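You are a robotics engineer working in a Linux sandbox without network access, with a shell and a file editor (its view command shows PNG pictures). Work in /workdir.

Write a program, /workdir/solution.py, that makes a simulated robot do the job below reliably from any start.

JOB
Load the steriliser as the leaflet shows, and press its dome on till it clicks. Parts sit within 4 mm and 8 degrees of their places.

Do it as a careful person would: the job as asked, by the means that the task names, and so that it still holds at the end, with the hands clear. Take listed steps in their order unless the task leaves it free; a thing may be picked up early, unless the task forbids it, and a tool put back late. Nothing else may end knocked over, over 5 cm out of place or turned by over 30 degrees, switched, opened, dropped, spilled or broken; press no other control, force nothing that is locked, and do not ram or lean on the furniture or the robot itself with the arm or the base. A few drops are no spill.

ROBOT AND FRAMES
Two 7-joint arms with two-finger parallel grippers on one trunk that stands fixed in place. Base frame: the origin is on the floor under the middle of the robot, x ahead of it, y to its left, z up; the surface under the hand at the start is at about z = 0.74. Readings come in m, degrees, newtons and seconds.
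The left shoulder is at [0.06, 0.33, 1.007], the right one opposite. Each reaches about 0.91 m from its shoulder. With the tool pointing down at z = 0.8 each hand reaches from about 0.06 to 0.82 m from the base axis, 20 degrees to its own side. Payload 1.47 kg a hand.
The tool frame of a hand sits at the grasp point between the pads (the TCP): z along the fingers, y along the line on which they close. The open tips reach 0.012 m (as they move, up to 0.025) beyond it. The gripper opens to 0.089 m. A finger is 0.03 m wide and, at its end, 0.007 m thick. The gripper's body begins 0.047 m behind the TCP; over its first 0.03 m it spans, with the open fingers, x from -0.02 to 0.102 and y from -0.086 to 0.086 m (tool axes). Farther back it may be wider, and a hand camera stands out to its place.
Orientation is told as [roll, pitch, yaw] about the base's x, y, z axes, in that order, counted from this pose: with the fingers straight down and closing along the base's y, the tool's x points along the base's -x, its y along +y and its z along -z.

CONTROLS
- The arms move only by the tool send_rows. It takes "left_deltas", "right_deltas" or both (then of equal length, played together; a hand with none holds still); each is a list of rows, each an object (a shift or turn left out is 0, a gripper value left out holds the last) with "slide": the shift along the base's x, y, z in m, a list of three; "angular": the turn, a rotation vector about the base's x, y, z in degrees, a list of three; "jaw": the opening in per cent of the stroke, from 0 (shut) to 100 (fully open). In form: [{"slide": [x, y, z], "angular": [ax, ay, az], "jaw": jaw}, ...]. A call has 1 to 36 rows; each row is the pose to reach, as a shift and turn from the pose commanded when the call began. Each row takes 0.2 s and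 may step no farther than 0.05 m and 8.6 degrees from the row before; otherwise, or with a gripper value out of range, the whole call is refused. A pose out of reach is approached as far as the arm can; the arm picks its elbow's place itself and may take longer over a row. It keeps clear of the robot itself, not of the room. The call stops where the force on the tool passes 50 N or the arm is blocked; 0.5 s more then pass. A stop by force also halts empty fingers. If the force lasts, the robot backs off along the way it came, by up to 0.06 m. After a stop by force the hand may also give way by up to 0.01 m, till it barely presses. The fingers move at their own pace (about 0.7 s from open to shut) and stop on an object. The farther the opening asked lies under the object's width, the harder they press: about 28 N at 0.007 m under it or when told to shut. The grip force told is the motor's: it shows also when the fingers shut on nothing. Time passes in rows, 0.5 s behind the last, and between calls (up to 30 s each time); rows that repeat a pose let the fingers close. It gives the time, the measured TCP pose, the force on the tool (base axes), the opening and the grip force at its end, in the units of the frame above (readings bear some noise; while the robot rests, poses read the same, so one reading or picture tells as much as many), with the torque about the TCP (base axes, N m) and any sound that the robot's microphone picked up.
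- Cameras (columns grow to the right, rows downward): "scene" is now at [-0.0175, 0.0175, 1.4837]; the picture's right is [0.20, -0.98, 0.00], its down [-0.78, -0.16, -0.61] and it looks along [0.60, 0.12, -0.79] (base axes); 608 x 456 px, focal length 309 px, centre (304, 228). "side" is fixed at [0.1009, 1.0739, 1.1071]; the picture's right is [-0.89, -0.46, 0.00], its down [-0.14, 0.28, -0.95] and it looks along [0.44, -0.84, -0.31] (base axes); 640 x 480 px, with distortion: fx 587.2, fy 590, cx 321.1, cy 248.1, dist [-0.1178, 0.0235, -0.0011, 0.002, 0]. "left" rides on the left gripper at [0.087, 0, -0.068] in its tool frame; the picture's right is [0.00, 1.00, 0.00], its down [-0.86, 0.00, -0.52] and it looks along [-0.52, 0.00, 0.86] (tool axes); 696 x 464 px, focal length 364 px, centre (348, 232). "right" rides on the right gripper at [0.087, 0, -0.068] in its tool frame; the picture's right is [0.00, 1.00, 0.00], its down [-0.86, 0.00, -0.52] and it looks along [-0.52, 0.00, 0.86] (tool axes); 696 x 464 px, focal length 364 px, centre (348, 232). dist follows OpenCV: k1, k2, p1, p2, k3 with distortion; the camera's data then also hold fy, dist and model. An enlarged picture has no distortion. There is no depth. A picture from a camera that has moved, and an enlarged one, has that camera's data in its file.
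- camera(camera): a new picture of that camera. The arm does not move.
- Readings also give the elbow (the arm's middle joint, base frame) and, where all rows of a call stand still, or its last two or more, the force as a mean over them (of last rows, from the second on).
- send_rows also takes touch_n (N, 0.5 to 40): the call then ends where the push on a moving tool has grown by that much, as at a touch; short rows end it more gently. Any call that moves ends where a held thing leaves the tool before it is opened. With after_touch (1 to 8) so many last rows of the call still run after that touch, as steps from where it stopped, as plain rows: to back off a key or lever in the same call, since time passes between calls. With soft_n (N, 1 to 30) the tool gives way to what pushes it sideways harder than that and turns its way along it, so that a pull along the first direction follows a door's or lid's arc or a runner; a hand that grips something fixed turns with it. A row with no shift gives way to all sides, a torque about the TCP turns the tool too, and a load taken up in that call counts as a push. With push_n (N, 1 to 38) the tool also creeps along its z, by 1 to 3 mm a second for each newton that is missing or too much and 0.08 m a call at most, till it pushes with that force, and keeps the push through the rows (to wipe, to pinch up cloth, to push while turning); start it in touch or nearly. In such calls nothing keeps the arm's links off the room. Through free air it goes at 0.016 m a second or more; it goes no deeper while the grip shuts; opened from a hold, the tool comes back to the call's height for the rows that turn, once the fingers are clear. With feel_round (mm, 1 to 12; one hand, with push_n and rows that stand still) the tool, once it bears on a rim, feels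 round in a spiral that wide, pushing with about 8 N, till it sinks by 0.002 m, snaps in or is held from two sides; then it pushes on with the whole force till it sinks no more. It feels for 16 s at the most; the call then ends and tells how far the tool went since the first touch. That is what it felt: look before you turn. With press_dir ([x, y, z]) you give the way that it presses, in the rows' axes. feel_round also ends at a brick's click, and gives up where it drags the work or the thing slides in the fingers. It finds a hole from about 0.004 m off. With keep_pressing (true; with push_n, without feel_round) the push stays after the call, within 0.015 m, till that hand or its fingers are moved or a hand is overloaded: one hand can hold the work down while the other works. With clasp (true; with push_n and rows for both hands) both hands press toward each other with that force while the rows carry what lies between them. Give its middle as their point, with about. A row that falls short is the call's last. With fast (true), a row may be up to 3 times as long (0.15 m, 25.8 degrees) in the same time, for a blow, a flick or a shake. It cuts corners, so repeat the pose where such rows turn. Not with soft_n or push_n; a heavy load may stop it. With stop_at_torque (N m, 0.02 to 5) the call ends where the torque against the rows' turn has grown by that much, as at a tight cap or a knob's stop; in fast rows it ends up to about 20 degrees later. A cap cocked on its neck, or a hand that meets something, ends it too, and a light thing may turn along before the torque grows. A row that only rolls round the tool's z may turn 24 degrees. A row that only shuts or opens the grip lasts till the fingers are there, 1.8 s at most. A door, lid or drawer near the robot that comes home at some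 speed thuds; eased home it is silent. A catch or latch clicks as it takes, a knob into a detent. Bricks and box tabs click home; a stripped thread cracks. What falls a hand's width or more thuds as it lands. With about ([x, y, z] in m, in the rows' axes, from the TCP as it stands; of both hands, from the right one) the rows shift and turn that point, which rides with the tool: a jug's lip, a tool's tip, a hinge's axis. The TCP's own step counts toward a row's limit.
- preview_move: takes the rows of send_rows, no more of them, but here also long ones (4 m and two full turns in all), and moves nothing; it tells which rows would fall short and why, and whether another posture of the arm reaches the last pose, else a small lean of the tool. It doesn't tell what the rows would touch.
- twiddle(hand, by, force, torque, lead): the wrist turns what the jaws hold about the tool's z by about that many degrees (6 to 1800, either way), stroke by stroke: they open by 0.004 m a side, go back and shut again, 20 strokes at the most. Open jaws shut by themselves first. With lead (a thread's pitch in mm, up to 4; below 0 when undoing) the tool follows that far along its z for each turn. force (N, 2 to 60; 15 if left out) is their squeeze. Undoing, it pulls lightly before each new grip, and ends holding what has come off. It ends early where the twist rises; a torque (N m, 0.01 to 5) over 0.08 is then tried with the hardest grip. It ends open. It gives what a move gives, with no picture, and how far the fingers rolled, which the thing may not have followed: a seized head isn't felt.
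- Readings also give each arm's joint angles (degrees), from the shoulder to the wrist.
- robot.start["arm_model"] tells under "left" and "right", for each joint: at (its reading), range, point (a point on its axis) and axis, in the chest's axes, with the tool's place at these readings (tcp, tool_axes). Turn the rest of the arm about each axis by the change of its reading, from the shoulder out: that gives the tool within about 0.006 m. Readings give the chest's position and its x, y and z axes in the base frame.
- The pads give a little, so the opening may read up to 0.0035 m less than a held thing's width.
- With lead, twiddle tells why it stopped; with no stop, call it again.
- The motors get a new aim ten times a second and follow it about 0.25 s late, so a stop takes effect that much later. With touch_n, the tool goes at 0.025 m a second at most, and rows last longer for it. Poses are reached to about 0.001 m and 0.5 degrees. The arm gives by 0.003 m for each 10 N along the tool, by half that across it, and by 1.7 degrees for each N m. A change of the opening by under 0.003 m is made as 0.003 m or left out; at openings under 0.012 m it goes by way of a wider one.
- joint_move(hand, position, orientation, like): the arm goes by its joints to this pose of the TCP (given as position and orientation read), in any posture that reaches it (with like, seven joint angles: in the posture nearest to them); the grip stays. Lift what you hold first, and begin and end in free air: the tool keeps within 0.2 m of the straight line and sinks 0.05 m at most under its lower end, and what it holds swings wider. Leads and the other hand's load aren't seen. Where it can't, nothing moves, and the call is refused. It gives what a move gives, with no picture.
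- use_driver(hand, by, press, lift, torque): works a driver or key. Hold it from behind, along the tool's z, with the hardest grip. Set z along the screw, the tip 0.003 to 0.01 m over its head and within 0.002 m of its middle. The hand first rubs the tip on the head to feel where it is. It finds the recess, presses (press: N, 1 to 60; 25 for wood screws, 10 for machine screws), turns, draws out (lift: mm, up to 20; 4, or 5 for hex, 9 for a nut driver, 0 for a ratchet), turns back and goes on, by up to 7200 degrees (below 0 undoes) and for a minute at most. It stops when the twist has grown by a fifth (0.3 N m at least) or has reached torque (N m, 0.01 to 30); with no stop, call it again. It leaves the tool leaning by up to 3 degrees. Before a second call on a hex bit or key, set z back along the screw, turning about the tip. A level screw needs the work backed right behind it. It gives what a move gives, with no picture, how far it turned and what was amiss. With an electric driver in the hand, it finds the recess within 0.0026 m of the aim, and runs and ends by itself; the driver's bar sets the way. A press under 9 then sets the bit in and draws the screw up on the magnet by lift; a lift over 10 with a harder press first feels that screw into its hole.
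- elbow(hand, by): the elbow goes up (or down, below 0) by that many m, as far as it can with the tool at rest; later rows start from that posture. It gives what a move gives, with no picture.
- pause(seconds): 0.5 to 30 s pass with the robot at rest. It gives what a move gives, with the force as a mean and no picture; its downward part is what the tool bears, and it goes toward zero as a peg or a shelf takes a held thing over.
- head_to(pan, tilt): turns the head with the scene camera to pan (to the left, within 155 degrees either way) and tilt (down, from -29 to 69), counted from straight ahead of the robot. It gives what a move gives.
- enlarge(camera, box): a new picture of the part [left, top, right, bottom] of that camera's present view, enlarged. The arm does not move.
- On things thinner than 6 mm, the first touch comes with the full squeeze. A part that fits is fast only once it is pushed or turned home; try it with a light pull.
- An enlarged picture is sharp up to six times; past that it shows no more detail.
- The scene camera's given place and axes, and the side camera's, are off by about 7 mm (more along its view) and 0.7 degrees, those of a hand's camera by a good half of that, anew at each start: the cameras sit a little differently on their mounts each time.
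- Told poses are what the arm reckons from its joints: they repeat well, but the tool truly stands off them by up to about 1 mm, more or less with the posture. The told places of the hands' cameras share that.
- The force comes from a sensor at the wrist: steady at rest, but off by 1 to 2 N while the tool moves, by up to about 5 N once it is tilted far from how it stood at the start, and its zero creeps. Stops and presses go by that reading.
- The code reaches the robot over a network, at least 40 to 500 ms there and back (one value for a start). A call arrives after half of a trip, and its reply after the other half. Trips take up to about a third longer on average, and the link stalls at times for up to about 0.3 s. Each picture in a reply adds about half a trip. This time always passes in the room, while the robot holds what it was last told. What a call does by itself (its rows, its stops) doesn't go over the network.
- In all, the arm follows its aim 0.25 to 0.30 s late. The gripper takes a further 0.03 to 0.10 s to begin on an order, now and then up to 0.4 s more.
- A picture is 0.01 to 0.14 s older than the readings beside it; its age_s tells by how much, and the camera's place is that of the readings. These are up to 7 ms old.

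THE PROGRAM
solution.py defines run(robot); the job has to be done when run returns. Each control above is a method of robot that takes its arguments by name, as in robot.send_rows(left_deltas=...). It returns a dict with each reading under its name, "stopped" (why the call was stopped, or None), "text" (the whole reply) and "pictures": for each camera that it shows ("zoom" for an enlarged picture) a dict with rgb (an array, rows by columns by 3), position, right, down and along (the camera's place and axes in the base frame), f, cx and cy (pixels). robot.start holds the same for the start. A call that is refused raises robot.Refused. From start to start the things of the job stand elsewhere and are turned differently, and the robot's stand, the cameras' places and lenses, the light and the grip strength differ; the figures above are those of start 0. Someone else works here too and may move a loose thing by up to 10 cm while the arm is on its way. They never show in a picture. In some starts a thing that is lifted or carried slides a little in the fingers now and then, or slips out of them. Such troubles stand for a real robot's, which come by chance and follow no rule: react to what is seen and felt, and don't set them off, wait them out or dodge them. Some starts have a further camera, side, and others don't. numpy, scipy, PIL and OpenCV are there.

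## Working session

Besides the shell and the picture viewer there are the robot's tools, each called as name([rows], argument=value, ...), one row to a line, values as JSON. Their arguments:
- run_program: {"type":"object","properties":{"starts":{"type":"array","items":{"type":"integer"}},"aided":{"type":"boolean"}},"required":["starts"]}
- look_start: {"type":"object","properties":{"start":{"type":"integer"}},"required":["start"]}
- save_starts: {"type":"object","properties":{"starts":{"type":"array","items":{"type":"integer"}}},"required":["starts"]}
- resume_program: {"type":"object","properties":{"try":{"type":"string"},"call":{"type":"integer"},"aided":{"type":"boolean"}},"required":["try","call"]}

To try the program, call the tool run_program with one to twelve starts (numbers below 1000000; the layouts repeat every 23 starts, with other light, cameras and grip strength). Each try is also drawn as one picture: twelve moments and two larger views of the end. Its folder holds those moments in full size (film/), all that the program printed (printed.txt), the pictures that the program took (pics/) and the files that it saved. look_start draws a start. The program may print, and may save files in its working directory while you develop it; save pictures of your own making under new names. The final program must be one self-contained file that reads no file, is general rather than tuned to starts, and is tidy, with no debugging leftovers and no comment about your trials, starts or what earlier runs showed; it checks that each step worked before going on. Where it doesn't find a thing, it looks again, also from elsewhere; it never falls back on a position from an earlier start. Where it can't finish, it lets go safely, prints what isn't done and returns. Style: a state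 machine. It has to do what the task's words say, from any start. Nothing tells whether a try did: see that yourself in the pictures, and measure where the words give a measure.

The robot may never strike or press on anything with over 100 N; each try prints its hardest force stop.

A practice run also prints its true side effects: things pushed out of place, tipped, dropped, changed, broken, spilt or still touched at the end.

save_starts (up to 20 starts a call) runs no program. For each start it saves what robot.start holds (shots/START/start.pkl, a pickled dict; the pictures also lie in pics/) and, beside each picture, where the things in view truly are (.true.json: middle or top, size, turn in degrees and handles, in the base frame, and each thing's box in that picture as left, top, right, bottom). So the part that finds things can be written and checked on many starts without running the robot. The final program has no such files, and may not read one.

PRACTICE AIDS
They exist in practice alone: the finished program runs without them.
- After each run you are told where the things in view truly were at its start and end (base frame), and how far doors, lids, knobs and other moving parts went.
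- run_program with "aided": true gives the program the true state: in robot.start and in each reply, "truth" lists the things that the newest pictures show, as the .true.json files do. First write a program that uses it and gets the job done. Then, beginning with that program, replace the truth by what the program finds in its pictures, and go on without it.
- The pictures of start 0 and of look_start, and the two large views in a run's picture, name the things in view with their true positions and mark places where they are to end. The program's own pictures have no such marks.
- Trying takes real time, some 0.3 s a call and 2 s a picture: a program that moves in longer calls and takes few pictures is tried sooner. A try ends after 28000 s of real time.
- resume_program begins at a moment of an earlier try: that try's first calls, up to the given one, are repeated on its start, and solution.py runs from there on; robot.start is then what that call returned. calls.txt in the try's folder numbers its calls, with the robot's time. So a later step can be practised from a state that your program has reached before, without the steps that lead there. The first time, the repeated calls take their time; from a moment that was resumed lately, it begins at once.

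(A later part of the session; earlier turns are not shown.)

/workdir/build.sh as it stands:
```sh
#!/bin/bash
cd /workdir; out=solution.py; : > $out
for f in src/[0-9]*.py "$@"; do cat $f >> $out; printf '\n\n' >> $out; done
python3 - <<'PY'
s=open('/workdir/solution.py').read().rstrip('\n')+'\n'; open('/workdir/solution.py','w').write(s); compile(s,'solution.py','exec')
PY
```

```bash
cd /workdir && cat src/30_vision.py
```

```text
# ---------------------------------------------------------------- pictures

# For each colour, the mix of red, green and blue that is high on it and low on all the others.
CHANNELS = np.array([[0, -1, 1], [1, -1.3, 0.3], [0.5, 0.5, -1], [-0.75, 1, -0.25], [0.33, 0.34, 0.33], [0, 0, 0]])
HUES = {PURPLE: (36, 95, 0.16), PINK: (-8, 33, 0.24), AMBER: (-80, -28, 0.30), GREEN: (-178, -120, 0.17)}


class Mount:
    """What is known of one camera: how it truly sits against its told place, and how it shows the table."""

    def __init__(self):
        self.error = np.zeros(6)
        self.grey = None


class View:
    """One picture of a hand's camera, with the tool pose and the opening at which it was taken."""

    def __init__(self, picture, mount, tool, width):
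        axes = np.column_stack([picture["right"], picture["down"], picture["along"]])
        self.told = Pose(np.array(picture["position"], float), Rotation.from_matrix(axes).as_matrix())
        self.focal, self.centre = picture["f"], np.array([picture["cx"], picture["cy"]]) - 0.5
        self.mount, self.tool, self.fingers = mount, tool, finger_blocks(width)
        rgb = np.asarray(picture["rgb"], np.float32)
        self.height, self.width = rgb.shape[:2]
        if mount.grey is None:
            mount.grey = self._table_colour(rgb)
        self.image = rgb / mount.grey
        self.labels, self.hints = self._labels(1.0), self._labels(0.65)
        self.open = self._outside_fingers()

    @property
    def camera(self):
        return self.told * Pose(self.mount.error[:3], turn(self.mount.error[3:]))

    def project(self, points):
        seen = self.camera.local(points)
        return self.centre + self.focal * seen[..., :2] / np.maximum(seen[..., 2:], 1e-3)

    def rays(self, pixels):
        flat = (np.asarray(pixels, float) - self.centre) / self.focal
        return unit(np.concatenate([flat, np.ones_like(flat[..., :1])], axis=-1) @ self.camera.R.T)

    def at_height(self, pixels, height):
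        eye, rays = self.camera.p, self.rays(pixels)
        return eye + rays * ((height - eye[2]) / np.minimum(rays[..., 2], -1e-3))[..., None]

    def shows(self, points, others=()):
        """Which of the points are in the picture, and behind neither a finger nor one of the other things."""
        pixels, eye = self.project(points), self.camera.p
        shown = np.all((pixels > 3) & (pixels < np.array([self.width, self.height]) - 4), axis=-1)
        shown &= ~np.any([block.hides(self.tool.local(eye), self.tool.local(points)) for block in self.fingers], axis=0)
        for other in others:
            shown[shown] = ~other.hides(eye, points[shown])
        return shown

    def sample(self, pixels):
        pixels = pixels.astype(np.float32)
        return cv2.remap(self.image, pixels[..., 0], pixels[..., 1], cv2.INTER_LINEAR, borderMode=cv2.BORDER_REPLICATE)

    def index(self, pixels):
        """Rows and columns of the pixels, those outside put on the picture's frame."""
        pixels = np.clip(np.rint(pixels), 0, [self.width - 1, self.height - 1]).astype(int)
        return pixels[..., 1], pixels[..., 0]

    def _table_colour(self, rgb):
        x, y = np.meshgrid(np.arange(0.5, 0.9, 0.01), np.arange(-0.4, 0.65, 0.01))
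        points = np.column_stack([x.ravel(), y.ravel(), np.full(x.size, TABLE)])
        colours = cv2.blur(rgb, (5, 5))[self.index(self.project(points[self.shows(points)]))] + 1
        code = np.log(np.column_stack([colours[:, 1] ** 0.3, colours[:, 0] / colours[:, 1], colours[:, 2] / colours[:, 1]]))
        near = np.linalg.norm(code[::10, None] - code, axis=-1) < 0.05
        dark = colours[::10, 1] < np.percentile(colours[:, 1], 70)
        return np.median(colours[near[np.argmax(near.sum(axis=1) * dark)]], axis=0)

    def _labels(self, strictness):
        image = cv2.GaussianBlur(self.image, (0, 0), 0.7)
        light = image.mean(axis=2)
        red, blue = image[..., 0] - image[..., 1], image[..., 2] - image[..., 1]
        hue, strength = np.degrees(np.arctan2(blue, red)), np.hypot(red, blue) / (light + 0.25)
        bright = max(1.45, 0.4 + 0.53 * np.percentile(light, 98))
        labels = np.where((light > bright) & (strength < 0.2), WHITE, NOTHING).astype(np.uint8)
        for colour, (low, high, least) in HUES.items():
            labels[(hue > low) & (hue < high) & (strength > strictness * least)] = colour
        return labels

    def _outside_fingers(self):
        mask = np.zeros((self.height, self.width), np.uint8)
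        for block in self.fingers:
            corners = np.clip(self.project(self.tool.apply(block.surface(1.0))), -5000, 5000)
            cv2.fillConvexPoly(mask, cv2.convexHull(corners.astype(np.int32)), 1)
        mask = cv2.dilate(mask, np.ones((9, 9), np.uint8))
        mask[[0, -1]] = mask[:, [0, -1]] = 1
        return mask == 0

    def blobs(self, mask, least):
        """Middles and areas, in pixels, of the connected parts of a mask."""
        _, _, stats, middles = cv2.connectedComponentsWithStats(mask.astype(np.uint8))
        keep = stats[1:, cv2.CC_STAT_AREA] >= least
        return middles[1:][keep], stats[1:, cv2.CC_STAT_AREA][keep]

    def holes(self, plate):
        """Pixels at the middles of the dark round holes that this picture shows in a green plate at that pose."""
        height = abs((plate.p - self.camera.p) @ plate.axis)
        size = int(np.clip(10 * MM * self.focal / height, 5, 61)) | 1
        disc = cv2.getStructuringElement(cv2.MORPH_ELLIPSE, (size, size))
        light = cv2.GaussianBlur(self.image[..., 1], (0, 0), 0.6)
        depth = 1 - light / np.maximum(cv2.morphologyEx(light, cv2.MORPH_CLOSE, disc), 0.2)
        in_green = cv2.morphologyEx((self.labels == GREEN).astype(np.uint8), cv2.MORPH_CLOSE, disc) > 0
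        count, parts = cv2.connectedComponents(((depth > 0.3) & in_green).astype(np.uint8))
        rows, columns = np.nonzero(parts)
        part, weight = parts[rows, columns], np.minimum(depth[rows, columns], 0.6) - 0.25
        total = np.maximum(np.bincount(part, weight, count), 1e-9)
        middles = np.column_stack([np.bincount(part, weight * c, count) / total for c in (columns, rows)])[1:]
        rays = self.rays(middles)
        slant = np.maximum(np.abs(rays @ plate.axis), 0.05)
        area = np.bincount(part, minlength=count)[1:] * (height / self.focal) ** 2 * (rays @ self.camera.axis / slant) ** 3
        radius = np.sqrt(area / np.pi)
        return middles[(radius > 1.4 * MM) & (radius < 4 * MM)]


# ---------------------------------------------------------------- measuring poses

@dataclass
class Marks:
    """Points of a thing, each found to lie a gap off its expected place, across the line of sight."""
    points: np.ndarray
    normals: np.ndarray
    gaps: np.ndarray
    sought: int


def visible_edges(thing, view, others):
    """Points, normals and colours of the thing's colour borders that the picture should show, and their share of all."""
    unsquash = np.linalg.inv(thing.squash)
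    points, normals, colours = thing.kind.shape.edges(thing.pose.local(view.camera.p) @ unsquash)
    points, normals = thing.pose.apply(points @ thing.squash), unit(normals @ unsquash) @ thing.pose.R.T
    plain = (colours != WHITE) | (thing.kind is base_kind)
    keep = plain & view.shows(points + 0.7 * MM * normals) & view.shows(points - 0.7 * MM * normals, others)
    return points[keep], normals[keep], colours[keep], keep.sum() / max(plain.sum(), 1)


def edge_marks(thing, view, reach, others):
    """Looks along each expected colour border for the true one, up to reach away."""
    points, normals, colours, _ = visible_edges(thing, view, others)
    if not len(points):
        return Marks(points, normals, np.zeros(0), 0)
    step = max(0.5 * view.camera.local(thing.middle)[2] / view.focal, 0.12 * MM)
    half = int(np.ceil(reach / step)) + 4
    offsets = step * np.arange(-half, half + 1)
    pixels = view.project(points[:, None] + offsets[:, None] * normals[:, None])
    profile = view.sample(pixels)
    profile = (profile[:, :-2] + profile[:, 1:-1] + profile[:, 2:]) / 3
    sides = np.stack([profile[:, :-4], profile[:, 4:]])
    tint, light = dot(sides, CHANNELS[colours][:, None]), sides.mean(axis=-1)
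    fading = np.where(colours == WHITE, 0.88, 0.62)[:, None]
    fades = (tint[1] < fading * tint[0]) | (tint[1] / (light[1] + 0.1) < fading * tint[0] / (light[0] + 0.1))
    likely = fades & (view.hints[view.index(pixels[:, :-6])] == colours[:, None])
    drop = np.hypot(tint[0] - tint[1], 0.5 * (np.sqrt(light[0]) - np.sqrt(light[1])))
    clear = colours == CLEAR
    drop[clear] = 0.6 * (np.linalg.norm(sides[0] - sides[1], axis=-1) / (light.mean(axis=0) + 0.5))[clear]
    likely[clear] = True
    peak = (drop[:, 1:-1] >= drop[:, :-2]) & (drop[:, 1:-1] > drop[:, 2:])
    merit = (np.minimum(drop, 0.4) * likely)[:, 1:-1] * peak * np.exp(-0.5 * (offsets[4:-4] / reach) ** 2)
    found = np.nonzero(merit.max(axis=1) > 0.04)[0]
    best = merit[found].argmax(axis=1)
    before, at, after = (drop[found, best + k] for k in range(3))
    gaps = offsets[best + 4] + 0.5 * step * (before - after) / (before - 2 * at + after)
    return Marks(points[found], normals[found], gaps, len(points))


def hole_marks(rack, view, reach, others, holes):
    """Pairs the rack's holes with those in the picture; each pair gives a mark in two directions."""
    points = rack.pose.apply(RACK_HOLES)
    points = points[view.shows(points, others)]
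    if not len(points) or not len(holes):
        return Marks(points[:0], points[:0], np.zeros(0), 2 * len(points))
    sight = points - view.camera.p
    misses = view.rays(holes) * np.linalg.norm(sight, axis=1)[:, None, None] - sight[:, None]
    misses = misses[np.arange(len(points)), np.linalg.norm(misses, axis=-1).argmin(axis=1)]
    found = np.linalg.norm(misses, axis=1) < reach
    across = unit(np.cross(sight[found], view.camera.R[:, 1]))
    normals = np.concatenate([across, unit(np.cross(sight[found], across))])
    return Marks(np.tile(points[found], (2, 1)), normals, dot(normals, np.tile(misses[found], (2, 1))), 2 * len(points))


@dataclass
class Guess:
    """A pose and how far it may be off: shifts (mm) and turns (degrees) along and about the given axes.

    It turns about the pivot, a point of the thing; about its middle if none is given.
    """
    pose: Pose
    shifts: tuple
    turns: tuple
    axes: np.ndarray = field(default_factory=lambda: np.eye(3))
    pivot: np.ndarray = None

    def terms(self, thing):
        pivot = thing.kind.shape.middle if self.pivot is None else self.pivot
        frame, lever = np.kron(np.eye(2), self.axes), np.eye(6)
        lever[:3, 3:] = np.cross(thing.pose.apply(pivot) - thing.middle, np.eye(3))
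        spread = np.concatenate([np.array(self.shifts) * MM, np.radians(self.turns)])
        weights = lever.T @ frame / spread ** 2 @ frame.T
        off = np.concatenate([thing.pose.apply(pivot) - self.pose.apply(pivot),
                              Rotation.from_matrix(thing.pose.R @ self.pose.R.T).as_rotvec()])
        return weights @ lever, -weights @ off


MOUNT_SPREAD = np.array([4 * MM] * 3 + [np.radians(0.6)] * 3)
WIDE, NEAR = (9, 6, 4, 2.5, 1.5, 1.5), (4, 2.5, 1.5, 1.5)


def adjust(guesses, views, reaches=NEAR, others=(), mounts=(), by_holes=True):
    """Fits the things (a dict of thing: guess), and the given camera mounts, to the pictures; the others may hide them.

    Returns for each thing the share of its expected marks that the pictures bear out.
    """
    things = list(guesses)
    size = 6 * (len(things) + len(mounts))
    holes = {view: view.holes(thing.pose) for thing in things for view in views if thing.kind is rack_kind and by_holes}
    shares = {}
    for reach in np.array(reaches) * MM:
        rows, gaps, weights, scales = [np.zeros((0, size))], [np.zeros(0)], [np.zeros(0)], [np.zeros(0)]
        information, pull = np.zeros((size, size)), np.zeros(size)
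        for i, thing in enumerate(things):
            slot = slice(6 * i, 6 * i + 6)
            information[slot, slot], pull[slot] = guesses[thing].terms(thing)
            borne_out = sought = 0
            for view in views:
                camera = view.camera
                distance = np.linalg.norm(thing.middle - camera.p)
                if distance > 0.75 or camera.local(thing.middle)[2] < 0.03:
                    continue
                noise = 0.15 * MM + 0.25 * distance / view.focal
                if thing.kind is rack_kind and by_holes:
                    marks, worth = hole_marks(thing, view, max(reach, 2.5 * MM), others, holes[view]), 30
                else:
                    marks, worth = edge_marks(thing, view, reach, others), 12
                borne_out += np.sum(np.abs(marks.gaps) < 0.4 * MM + 1.5 * noise)
                sought += marks.sought
                row = np.zeros((len(marks.gaps), size))
                row[:, slot] = np.hstack([marks.normals, np.cross(marks.points - thing.middle, marks.normals)])
                if view.mount in mounts:
                    first = 6 * (len(things) + mounts.index(view.mount))
                    lever = np.cross(marks.points - camera.p, marks.normals)
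                    row[:, first:first + 6] = -np.hstack([marks.normals @ camera.R, lever @ camera.R])
                rows.append(row)
                gaps.append(marks.gaps)
                weights.append(np.full(len(row), min(1, worth / max(marks.sought, 1)) / noise ** 2))
                scales.append(np.full(len(row), max(1.5 * noise, 0.3 * reach)))
            shares[thing] = borne_out / max(sought, 12)
        for k, mount in enumerate(mounts, len(things)):
            slot = slice(6 * k, 6 * k + 6)
            information[slot, slot], pull[slot] = np.diag(MOUNT_SPREAD ** -2), -mount.error / MOUNT_SPREAD ** 2
        rows, gaps, weights, scales = map(np.concatenate, (rows, gaps, weights, scales))
        change = np.zeros(size)
        for slack in (3, 1.5, 1, 1):
            trust = weights / (1 + ((gaps - rows @ change) / (slack * scales)) ** 2) ** 2
            change = np.linalg.solve(information + rows.T * trust @ rows, pull + rows.T * trust @ gaps)
        for thing, step in zip(things, change.reshape(-1, 6)):
            thing.pose = thing.pose.turned(step[3:], thing.middle).moved(step[:3])
        for mount, step in zip(mounts, change.reshape(-1, 6)[len(things):]):
            mount.error = mount.error + step
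    return shares


def stood_up(thing, on_table=False):
    """The thing's pose with its axis made exactly vertical about its middle, and put on the table if that is asked."""
    pose = thing.pose.turned(swing(thing.pose.axis, np.sign(thing.pose.axis[2]) * UP), thing.middle)
    return pose.moved((TABLE - pose.p[2] - thing.kind.shape.lowest(pose.axis)) * UP) if on_table else pose


def measure(thing, views, reaches=NEAR, others=()):
    """Fits a thing at rest; one that stands nearly upright is taken to stand exactly so if that fits about as well."""
    first = Thing(thing.kind, thing.pose)
    share = adjust({thing: Guess(thing.pose, (10, 10, 6), (15, 15, 15))}, views, reaches, others)[thing]
    for start in (thing, first):
        if 90 - abs(start.pose.tilt - 90) < (6 if thing.kind is bottle_kind else 10):
            upright = Thing(thing.kind, stood_up(start))
            on_table = np.linalg.norm(stood_up(start, on_table=True).p - upright.pose.p) < 3.5 * MM
            guess = Guess(stood_up(start, on_table), (10, 10, 0.4 if on_table else 6), (0.1, 0.1, 15))
            upright_share = adjust({upright: guess}, views, NEAR, others)[upright]
            if upright_share > 0.85 * share:
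                thing.pose = upright.pose
                return upright_share
    return share


def identify(thing, views, others, doubt=1.0):
    """The thing as measured; or turned end for end, or standing, if that fits better by the factor. None if nothing fits."""
    trials = thing.lookalikes()
    if thing.kind.shape.size < 0.04 and abs(thing.pose.axis[2]) < 0.99:
        trials += Thing(thing.kind, thing.pose.turned(swing(thing.pose.axis, UP), thing.middle)).lookalikes()
    shares = np.array([measure(trial, views, WIDE[1:], others) for trial in trials])
    best = np.argmax(shares / np.where(np.arange(len(shares)), doubt, 1))
    return trials[best] if shares[best] > thing.kind.least_share else None


def orient_rack(rack, views):
    """Finds the rack's turn: from its holes up to an eighth of a turn, then from its two dark tubes."""
    plate = rack.pose.moved(4 * MM * UP)
    spots = np.concatenate([view.at_height(view.holes(plate), plate.p[2]) for view in views]) - plate.p
    spots = spots[np.linalg.norm(spots, axis=1) < RACK.radius]
    if len(spots) < 6:
        return
    yaws = np.radians(np.arange(0, 45, 1.5))
    shifts = MM * np.array([(x, y, 0) for x in range(-8, 9, 2) for y in range(-8, 9, 2)])
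    trials = [Pose.flat(*shift, yaw) for yaw in yaws for shift in shifts]
    misses = [np.linalg.norm((trial.apply(RACK_HOLES) - spots[:, None])[..., :2], axis=-1).min(axis=1) for trial in trials]
    best = trials[np.argmax(np.exp(-(np.array(misses) / (2.5 * MM)) ** 2).sum(axis=1))]
    rack.pose = best.moved(rack.pose.p)
    adjust({rack: Guess(rack.pose, (10, 10, 2), (1, 1, 10))}, views)
    mouths = rack.pose.apply(STATION_SPOTS + 34 * MM * UP)
    darkness = np.zeros(8)
    for view in views:
        seen = view.shows(mouths) & (view.labels[view.index(view.project(mouths))] != AMBER)
        if seen.sum() >= 5:
            light = view.sample(view.project(mouths)[None])[0, :, 1]
            darkness += np.where(seen, 1 - light / np.median(light[seen]), 0)
    tubes = np.array([station is TUBE for station in STATIONS])
    eighths = np.argmax([darkness @ np.roll(tubes, k) for k in range(8)])
    rack.pose = rack.pose.turned(np.radians(45 * eighths) * rack.pose.axis, rack.pose.p)
```

```bash
cd /workdir && cat src/35_search.py; cat tmp/dev.py | head -120
```

```text
# ---------------------------------------------------------------- finding things

class Stencil:
    """Points where a thing shows its colours (weighted by area) and a fringe where it does not (negative)."""

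    def __init__(self, points, colours, weights, revolves):
        self.points, self.colours, self.weights = np.array(points), np.array(colours), np.array(weights)
        self.revolves = revolves

    @staticmethod
    def of_lathe(shape, colours, fringe):
        """One set of points for every ten degrees between the line of sight and the axis."""
        sets = []
        for polar in np.radians(np.clip(np.arange(0, 181, 10), 2, 178)):
            toward = np.array([np.sin(polar), 0, np.cos(polar)])
            eye = shape.middle + 0.4 * toward
            ticks = np.linspace(-1.1, 1.1, 90) * shape.size
            u, v = (t.ravel()[:, None] for t in np.meshgrid(ticks, ticks))
            rays = -0.4 * toward + u * np.array([0, 1, 0]) + v * np.cross(toward, [0, 1, 0])
            seen, depth = shape.cast(eye, rays)
            hits = np.nonzero(np.isin(seen, colours))[0]
            area = max(len(hits), 1) * (ticks[1] - ticks[0]) ** 2 / MM ** 2
            border, normals, border_colours = shape.edges(eye)
            border = border + fringe * normals
            beside = shape.cast(eye, border - eye)[0]
            outside = np.nonzero(np.isin(border_colours, colours[:2]) & (beside != border_colours))[0]
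            if not len(hits) or not len(outside):
                sets.append((np.zeros((110, 3)), np.zeros(110, int), np.zeros(110)))
                continue
            shuffle = np.random.default_rng(0).permutation
            hits, outside = np.resize(shuffle(hits), 80), np.resize(shuffle(outside), 30)
            sets.append((np.concatenate([eye + rays[hits] * depth[hits, None], border[outside]]),
                         np.concatenate([seen[hits], border_colours[outside]]),
                         np.concatenate([np.full(80, area / 80), np.full(30, -0.6 * area / 30)])))
        return Stencil(*zip(*sets), revolves=True)

    @staticmethod
    def of_sheet(inside, outside, area):
        weights = [area / len(inside)] * len(inside) + [-area / len(outside)] * len(outside)
        return Stencil([np.concatenate([inside, outside])], [[WHITE] * len(weights)], [weights], revolves=False)

    def placed(self, middles, axes, shape, eye):
        """The points, colours and weights for many poses. For a sheet, the axes are its x axes."""
        if self.revolves:
            toward = unit(eye - middles)
            which = np.rint(angle_between(toward, axes) / 10).astype(int)
            z = axes
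            x = unit(toward - dot(toward, z)[:, None] * z + 1e-9)
        else:
            which, x, z = np.zeros(len(axes), int), axes, np.broadcast_to(UP, axes.shape)
        frames = np.stack([x, np.cross(z, x), z], axis=1)
        return middles[:, None] + (self.points[which] - shape.middle) @ frames, self.colours[which], self.weights[which]


@dataclass
class Habit:
    """How a kind of thing looks and lies; anchors (radius, height in mm) are the middles of its coloured patches."""
    stencil: Stencil
    axes: np.ndarray
    colour: int = WHITE
    anchors: list = ()
    least_fill: float = 0.6


def make_habits():
    along, side = np.linspace(-180, 180, 13), np.linspace(15, 135, 5)
    board = Stencil.of_sheet(
        MM * np.concatenate([grid([-28, -12, 12, 28], along, [9]), grid([-18, -6, 6, 18], [-191, -186, 186, 191], [9])]),
        MM * np.concatenate([grid([-50, -38, 38, 50], along, [6]), grid([-18, -6, 6, 18], [-210, -201, 201, 210], [6])]), 25000)
    leaflet = Stencil.of_sheet(
        CARD.apply(MM * np.concatenate([grid([0], along, [6, 14]), grid([0], [-203, -195, 195, 203], side)])),
        np.concatenate([MM * grid([-10], along, [0]), CARD.apply(MM * grid([0], [-220, 220], side))]), 40000)
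    return {
        collar_kind: Habit(Stencil.of_lathe(COLLAR, [PURPLE], 3 * MM), directions([0, 35, 90, 180], 12), PURPLE, [(0, 10)]),
        teat_kind: Habit(Stencil.of_lathe(TEAT, [AMBER], 3 * MM), directions([0, 45, 110], 12), AMBER, [(0, 12)]),
        soother_kind: Habit(Stencil.of_lathe(SOOTHER, [PINK, AMBER, WHITE], 3 * MM), directions([0, 40, 60, 129, 180], 12),
                            PINK, [(0, 28)], 0.5),
        bottle_kind: Habit(Stencil.of_lathe(BOTTLE, [PURPLE], 4 * MM), directions([0, 90], 24), PURPLE,
                           [(19, 34), (19, 100)], 0.25),
        dome_kind: Habit(Stencil.of_lathe(DOME, [GREEN], 4 * MM), UP[None], least_fill=0.3),
        rack_kind: Habit(Stencil.of_lathe(RACK, [GREEN], 6 * MM), UP[None], least_fill=0.35),
        base_kind: Habit(Stencil.of_lathe(BASE, [WHITE], 8 * MM), UP[None], least_fill=0.4),
        board_kind: Habit(board, heading(np.radians(np.arange(-90, 90, 7.5))), least_fill=0.4),
        leaflet_kind: Habit(leaflet, heading(np.radians(np.arange(-40, 41, 8))), least_fill=0.4),
    }


class Search:
    """Looks for things in a set of pictures; pixels that a known thing accounts for count no more."""
    FIELD = np.array([[0.22, -0.72], [1.2, 0.85]])

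    def __init__(self, habits, views, known=()):
        self.habits, self.views = habits, views
        self.free = [view.open.copy() for view in views]
        self.random = np.random.default_rng(1)
        for thing in known:
            self.account_for(thing)

    def account_for(self, thing):
        shape = thing.kind.shape
        colours = [WHITE, *shape.colours] if isinstance(shape, Lathe) else [PURPLE, PINK, AMBER, GREEN, WHITE]
        outline = np.concatenate([pose.apply(body.surface(0.02)) for body, pose in thing.bodies()])
        for view, free in zip(self.views, self.free):
            ahead = outline[view.camera.local(outline)[:, 2] > 0.02]
            if len(ahead):
                mask = np.zeros(free.shape, np.uint8)
                cv2.fillConvexPoly(mask, cv2.convexHull(np.clip(view.project(ahead), -5000, 5000).astype(np.int32)), 1)
                free[(cv2.dilate(mask, np.ones((7, 7), np.uint8)) > 0) & np.isin(view.labels, colours)] = False

    def rate(self, kind, middles, axes):
        """For many poses: how much of its colours each accounts for (mm², less if it is ill filled), and its fill."""
        habit = self.habits[kind]
        hit, seen, spilt = np.zeros((3, len(middles)))
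        for view, free in zip(self.views, self.free):
            for part in np.array_split(np.arange(len(middles)), len(middles) // 2000 + 1):
                points, colours, weights = habit.stencil.placed(middles[part], axes[part], kind.shape, view.camera.p)
                where = view.index(view.project(points))
                nearness = np.minimum(1, 0.45 / np.linalg.norm(middles[part] - view.camera.p, axis=1)) ** 2
                weights = weights * free[where] * nearness[:, None]
                match = view.labels[where] == colours
                seen[part] += np.maximum(weights, 0).sum(axis=1)
                hit[part] += (np.maximum(weights, 0) * match).sum(axis=1)
                spilt[part] -= (np.minimum(weights, 0) * match).sum(axis=1)
        area = np.maximum(hit - spilt, 0)
        fill = area / np.maximum(seen, 100)
        return area * fill, fill

    def seeds(self, kind, supports):
        """Poses worth trying: at each blob of the kind's colour, or for a large thing all over the table."""
        habit, shape = self.habits[kind], kind.shape
        middles, axes = [np.zeros((0, 3))], [np.zeros((0, 3))]
        for support in supports:
            if habit.anchors:
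                heights = support - shape.lowest(habit.axes)
                for view, free in zip(self.views, self.free):
                    pixels = view.blobs((view.labels == habit.colour) & free, 15)[0][:, None]
                    back = -view.rays(pixels)
                    outward = unit(back - dot(back, habit.axes)[..., None] * habit.axes)
                    for radius, height in np.array(habit.anchors) * MM:
                        patch = radius * outward + height * habit.axes
                        origins = view.at_height(pixels, heights + patch[..., 2]) - patch
                        middles.append((origins + shape.middle[2] * habit.axes).reshape(-1, 3))
                        axes.append(np.tile(habit.axes, (len(pixels), 1)))
            else:
                pitch = 0.015 if habit.stencil.revolves else 0.025
                spots = grid(*(np.arange(a, b, pitch) for a, b in self.FIELD.T), [support + shape.middle[2]])
                middles.append(np.repeat(spots, len(habit.axes), axis=0))
                axes.append(np.tile(habit.axes, (len(spots), 1)))
        middles, axes = np.concatenate(middles), np.concatenate(axes)
        keep = np.all((middles[:, :2] > self.FIELD[0]) & (middles[:, :2] < self.FIELD[1]), axis=1)
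        return middles[keep], axes[keep]

    def polish(self, kind, middle, axis):
        """Climbs to the best pose near by."""
        habit = self.habits[kind]
        tumbles = habit.stencil.revolves and len(habit.axes) > 1
        shifts, lean = np.diag([1, 1, 0.5 * tumbles]) * (7 if habit.anchors else 12) * MM, 0.15 * tumbles
        if not habit.stencil.revolves:
            shifts, lean = np.array([12 * axis, 50 * np.cross(UP, axis), 0 * UP]) * MM, np.array([0.06, 0.06, 0])
        elif kind is bottle_kind:
            lean = np.array([0.12, 0.12, 0.03]) * (abs(axis[2]) < 0.9)
        for scale in 0.72 ** np.arange(8 if habit.anchors else 11):
            noise = self.random.normal(size=(2, 70, 3)) * scale
            noise[:, 0] = 0
            middles, axes = middle + noise[0] @ shifts, unit(axis + noise[1] * lean)
            if habit.stencil.revolves:
                floor = TABLE - 2 * MM - kind.shape.lowest(axes) + kind.shape.middle[2] * axes[:, 2]
                middles[:, 2] = np.maximum(middles[:, 2], floor)
            merits, fills = self.rate(kind, middles, axes)
            best = np.argmax(merits)
            middle, axis = middles[best], axes[best]
        return merits[best], fills[best], middle, axis

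    def best_of(self, kind, middles, axes):
        """Tries each way of lying at the most promising spots; gives the merit and pose of the best, or None."""
        merits = self.rate(kind, middles, axes)[0]
        offers = []
        for _ in range(3):
            if not np.any(merits > 20):
                break
            near = np.linalg.norm(middles - middles[np.argmax(merits)], axis=1) < max(0.02, 0.3 * kind.shape.size)
            for slope in np.unique(axes[near & (merits > 0.3 * merits.max()), 2]):
                seed = np.argmax(merits * near * (axes[:, 2] == slope))
                offers.append(self.polish(kind, middles[seed], axes[seed]))
            merits[near] = 0
        offers = [offer for offer in offers if offer[0] > 100 and offer[1] > self.habits[kind].least_fill]
        if not offers:
            return None
        merit, _, middle, axis = max(offers, key=lambda offer: offer[0])
        pose = Pose.along(middle, axis) if self.habits[kind].stencil.revolves else Pose.flat(*middle, bearing(axis))
        return merit, Thing(kind, pose.moved(-pose.R @ kind.shape.middle))

    def find(self, wanted, supports):
        """Looks for the kinds in the list (one entry a thing) and takes the plainest first."""
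        wanted, found = list(wanted), []
        pools = {kind: self.seeds(kind, supports) for kind in dict.fromkeys(wanted)}
        offers = {kind: self.best_of(kind, *pool) for kind, pool in pools.items()}
        while any(offers.values()):
            thing = max(filter(None, offers.values()), key=lambda offer: offer[0])[1]
            self.account_for(thing)
            found.append(thing)
            wanted.remove(thing.kind)
            for kind, offer in offers.items():
                if offer and (kind is thing.kind or np.linalg.norm(offer[1].middle - thing.middle) < 0.15):
                    offers[kind] = self.best_of(kind, *pools[kind]) if kind in wanted else None
        return found
# ---- development logging
import time as _time, traceback as _tb
_K={'bottle collar':collar_kind,'latex teat':teat_kind,'steriliser base':base_kind,'peg rack':rack_kind,'steriliser dome':dome_kind,'soother':soother_kind,'upturned bottle':bottle_kind,'draining board':board_kind,'leaflet':leaflet_kind}
_D=dict(truth=[],t=0,n=0,job=None,state='',told=set(),t0=_time.time(),quiet=0,sh=[])
class _Stop(BaseException): pass
def _f(v,k=1000): return '['+' '.join(f'{x*k:.1f}' for x in v)+']'
def _err(t):
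    c=[x for x in _D['truth'] if _K.get(x['name']) is t.kind]
    if not c: return f'{t.kind.name} {t.middle.round(3)} T{t.pose.tilt:.0f}'
    x=min(c,key=lambda x:np.linalg.norm(x['centre']-t.middle)); e=t.middle-x['centre']
    if t.kind in(board_kind,leaflet_kind): e[2]=0
    return f"{t.kind.name} e{_f(e)} T{t.pose.tilt:.0f}/{x['tilt']}"+(f" y{np.degrees(wrap(bearing(t.pose.R[:,0])-np.radians(x['yaw']))):.1f}" if t.kind is rack_kind else '')
def _changes(new):
    job=_D['job']
    if job.scene.table is None: return
    for x in new:
        k=_K.get(x['name']); key=(x['name'],tuple(np.round(x['centre'],2)))
        if k is None or k in FIXTURES or key in _D['told']: continue
        if job.move and job.move.held and k is job.move.part.kind and np.linalg.norm((job.move.arm.tool*job.move.held).apply(k.shape.middle)-x['centre'])<0.02: continue
        if min([np.linalg.norm(t.middle-x['centre']) for t in job.scene.all_of(k)]+[1])>0.006:
            _D['told'].add(key); print(f"    TRUTH#{_D['n']} {k.name} is at {x['centre']} T{x['tilt']}")
def _things(ts): return [(t.kind.name,t.pose.p,t.pose.R) for t in ts]
def _dump(x):
    import pickle
    with open('dump.pkl','ab') as f: pickle.dump(x,f)
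class _Spy:
    def __init__(s,r): s.r=r; s.start=r.start; s.Refused=r.Refused
    def __getattr__(s,n):
        def call(**kw):
            if _D['n']>900 or _D['t']>1700 or _time.time()-_D['t0']>4000: raise _Stop()
            r=getattr(s.r,n)(**kw); _D['n']+=1; _D['t']=r.get('time_s',_D['t'])
            if r.get('pictures') and r.get('truth'):
                new=r['truth']; _changes(new)
                _D['truth']=new if _D['job'].scene.table is not None and _D['state'] not in('search','inspect') else new+[x for x in _D['truth'] if not any(x['name']==y['name'] and np.linalg.norm(np.subtract(x['centre'],y['centre']))<.02 for y in new)]
            if n=='camera':
                j=_D['job']; a=j.left if kw['camera']=='left' else j.right
                _dump(dict(n=_D['n'],state=_D['state'],side=a.side,tool=(a.tool.p,a.tool.R),width=a.width,error=a.mount.error,truth=r.get('truth'),things=_things(j.scene.things),
                           held=(j.move.part.kind.name,j.move.held.p,j.move.held.R,j.move.grip.radius) if j.move and j.move.held else None))
            else:
                h=kw.get('hand') or ('left' if 'left_deltas' in kw else 'right' if 'right_deltas' in kw else _D['job'].arm.side); rows=kw.get(h+'_deltas',[{}])
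                odd=[l for l in r['text'].split('\n') if l and not l.startswith(('time_s','left_','right_','chest','head pan','stops so','stopped','left joints allow','right joints allow'))]
                if r['stopped'] or odd or ('jaw' in rows[0] and r[h+'_gripper_force']>1) or _D['state']=='press' and 'heard' in r['text']:
                    print(f"      #{_D['n']} {n[:5]} {h[0]} n{len(rows)} p{r[h+'_position']} w{r[h+'_grip_width']} g{r[h+'_gripper_force']} F{r[h+'_wrist_force']}",f"TOUCH M{r[h+'_wrist_torque']}" if 'as much as was asked' in (r['stopped'] or '') else r['stopped'] or '',*odd)
            return r
        return call
_adjust=adjust
def adjust(guesses,views,reaches=NEAR,others=(),mounts=(),by_holes=True):
    before={t:Thing(t.kind,t.pose) for t in guesses}
    sh=_adjust(guesses,views,reaches,others,mounts,by_holes)
    if mounts: print('    mounts',[_f(np.r_[m.error[:3],m.error[3:]*0.0573]) for m in mounts])
    elif _D['quiet']==2: _D['sh']+=list(sh.values())
    elif _D['state'] not in('survey','calibrate'):
        for t in list(sh)[:1]:
            if not _D['quiet'] or sh[t]<t.kind.least_share*1.25: print(f"    fit#{_D['n']} {_err(t)} moved{_f(t.middle-before[t].middle)} {angle_between(t.pose.axis,before[t].pose.axis):.1f}deg s{'/'.join(f'{x:.2f}' for x in sh.values())}")
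    return sh
def _hush(name):
    f=getattr(Scene,name)
    def g(self,*a,**k):
        _D['quiet']=1; r=f(self,*a,**k); _D['quiet']=0; return r
    setattr(Scene,name,g)
_mh=Job.measure_held
def _m(self,view):
    _D['quiet']=2; m=self.move; h=m.held
    try: return _mh(self,view)
    finally:
        _D['quiet']=0; t=Thing(m.part.kind,view.tool*m.held); o=Thing(m.part.kind,view.tool*h)
        print(f"    held#{_D['n']} {_err(t)} moved{_f(t.middle-o.middle)} {angle_between(t.pose.axis,o.pose.axis):.1f}deg s{max(_D['sh']+[0]):.2f} n{len(_D['sh'])}"); _D['sh']=[]
Job.measure_held=_m
_hush('review'); _hush('inspect'); _hush('find_missing')
_lose=Scene.lose
def _l(self,t): print('    LOST',_err(t),t.middle.round(3)); _lose(self,t)
Scene.lose=_l
def _wrap(name):
    f=getattr(Job,name)
    def g(self):
        _D['state']=name; t0=_time.process_time(); had=list(self.scene.things); old=self.move
        if name not in('search','plan','grasp','carry','set_down','check') or (name=='search' and self.scene.missing()): print(f"{name.upper()} #{_D['n']} t{_D['t']:.0f}")
        if name=='plan': _dump(dict(n=_D['n'],state='plan',things=_things(self.scene.things),lost=_things(self.scene.lost),table=self.scene.table))
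        r=f(self); sc=self.scene
        if name=='calibrate': print('   ','; '.join(_err(t) for t in sc.things))
        if name in('survey','search') and (sc.missing() or name=='search' and had!=sc.things): print('    FOUND',[_err(t)+str(t.middle.round(3)) for t in sc.things if t not in had and name=='search'],'MISSING',[k.name for k in sc.missing()])
        if name=='inspect':
            print('    '+'; '.join(f"{t.kind.name} off{min(np.linalg.norm(t.middle-s.apply(t.kind.shape.middle)) for s in sc.seats(t.kind))*1000:.1f} T{t.pose.tilt:.0f}" for t in sc.things if sc.seats(t.kind) and np.linalg.norm((t.middle-sc.seats(t.kind)[0].p)[:2])<(.16 if t.kind in PLACES else .05) and t.middle[2]>.765 and (t.kind in PLACES)<=(np.linalg.norm((t.middle-sc.all_of(rack_kind)[0].middle)[:2])<.1)))
        if name=='plan' and self.move is not old:
            m=self.move; a=np.degrees(attitude_angles(m.pick.R))
            print(f"MOVE #{_D['n']} t{_D['t']:.0f} {m.arm.side} {m.part.kind.name} at {m.part.middle.round(3)} T{m.part.pose.tilt:.0f} -> {m.goal.p.round(3)} T{m.goal.tilt:.0f}{' RELAY' if m.rest else ''} merit {m.merit:.1f} r{m.grip.radius} open {m.opening*1000:.0f} att {a.round()} cpu{_time.process_time()-t0:.1f}")
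        return r
    setattr(Job,name,g)
for _s in State: _wrap(_s.name.lower())
def run(robot):
    job=_D['job']=Job(_Spy(robot))
    try: job.run()
    except _Stop: print('WATCHDOG')
    except Exception: print(_tb.format_exc())
    print('END',_D['n'],_D['t'],'cpu',round(_time.process_time()),'real',round(_time.time()-_D['t0']))
    print('\n'*3000)
```

```bash
cd /workdir && ./build.sh && tail -5 solution.py && grep -n "_D\[" solution.py | wc -l && cp solution.py tmp/clean_023.py
```

```text
        print("Not done: " + ", ".join(undone) if undone else "Done: the steriliser is loaded and its dome has clicked.")


def run(robot):
    Job(robot).run()
0
```

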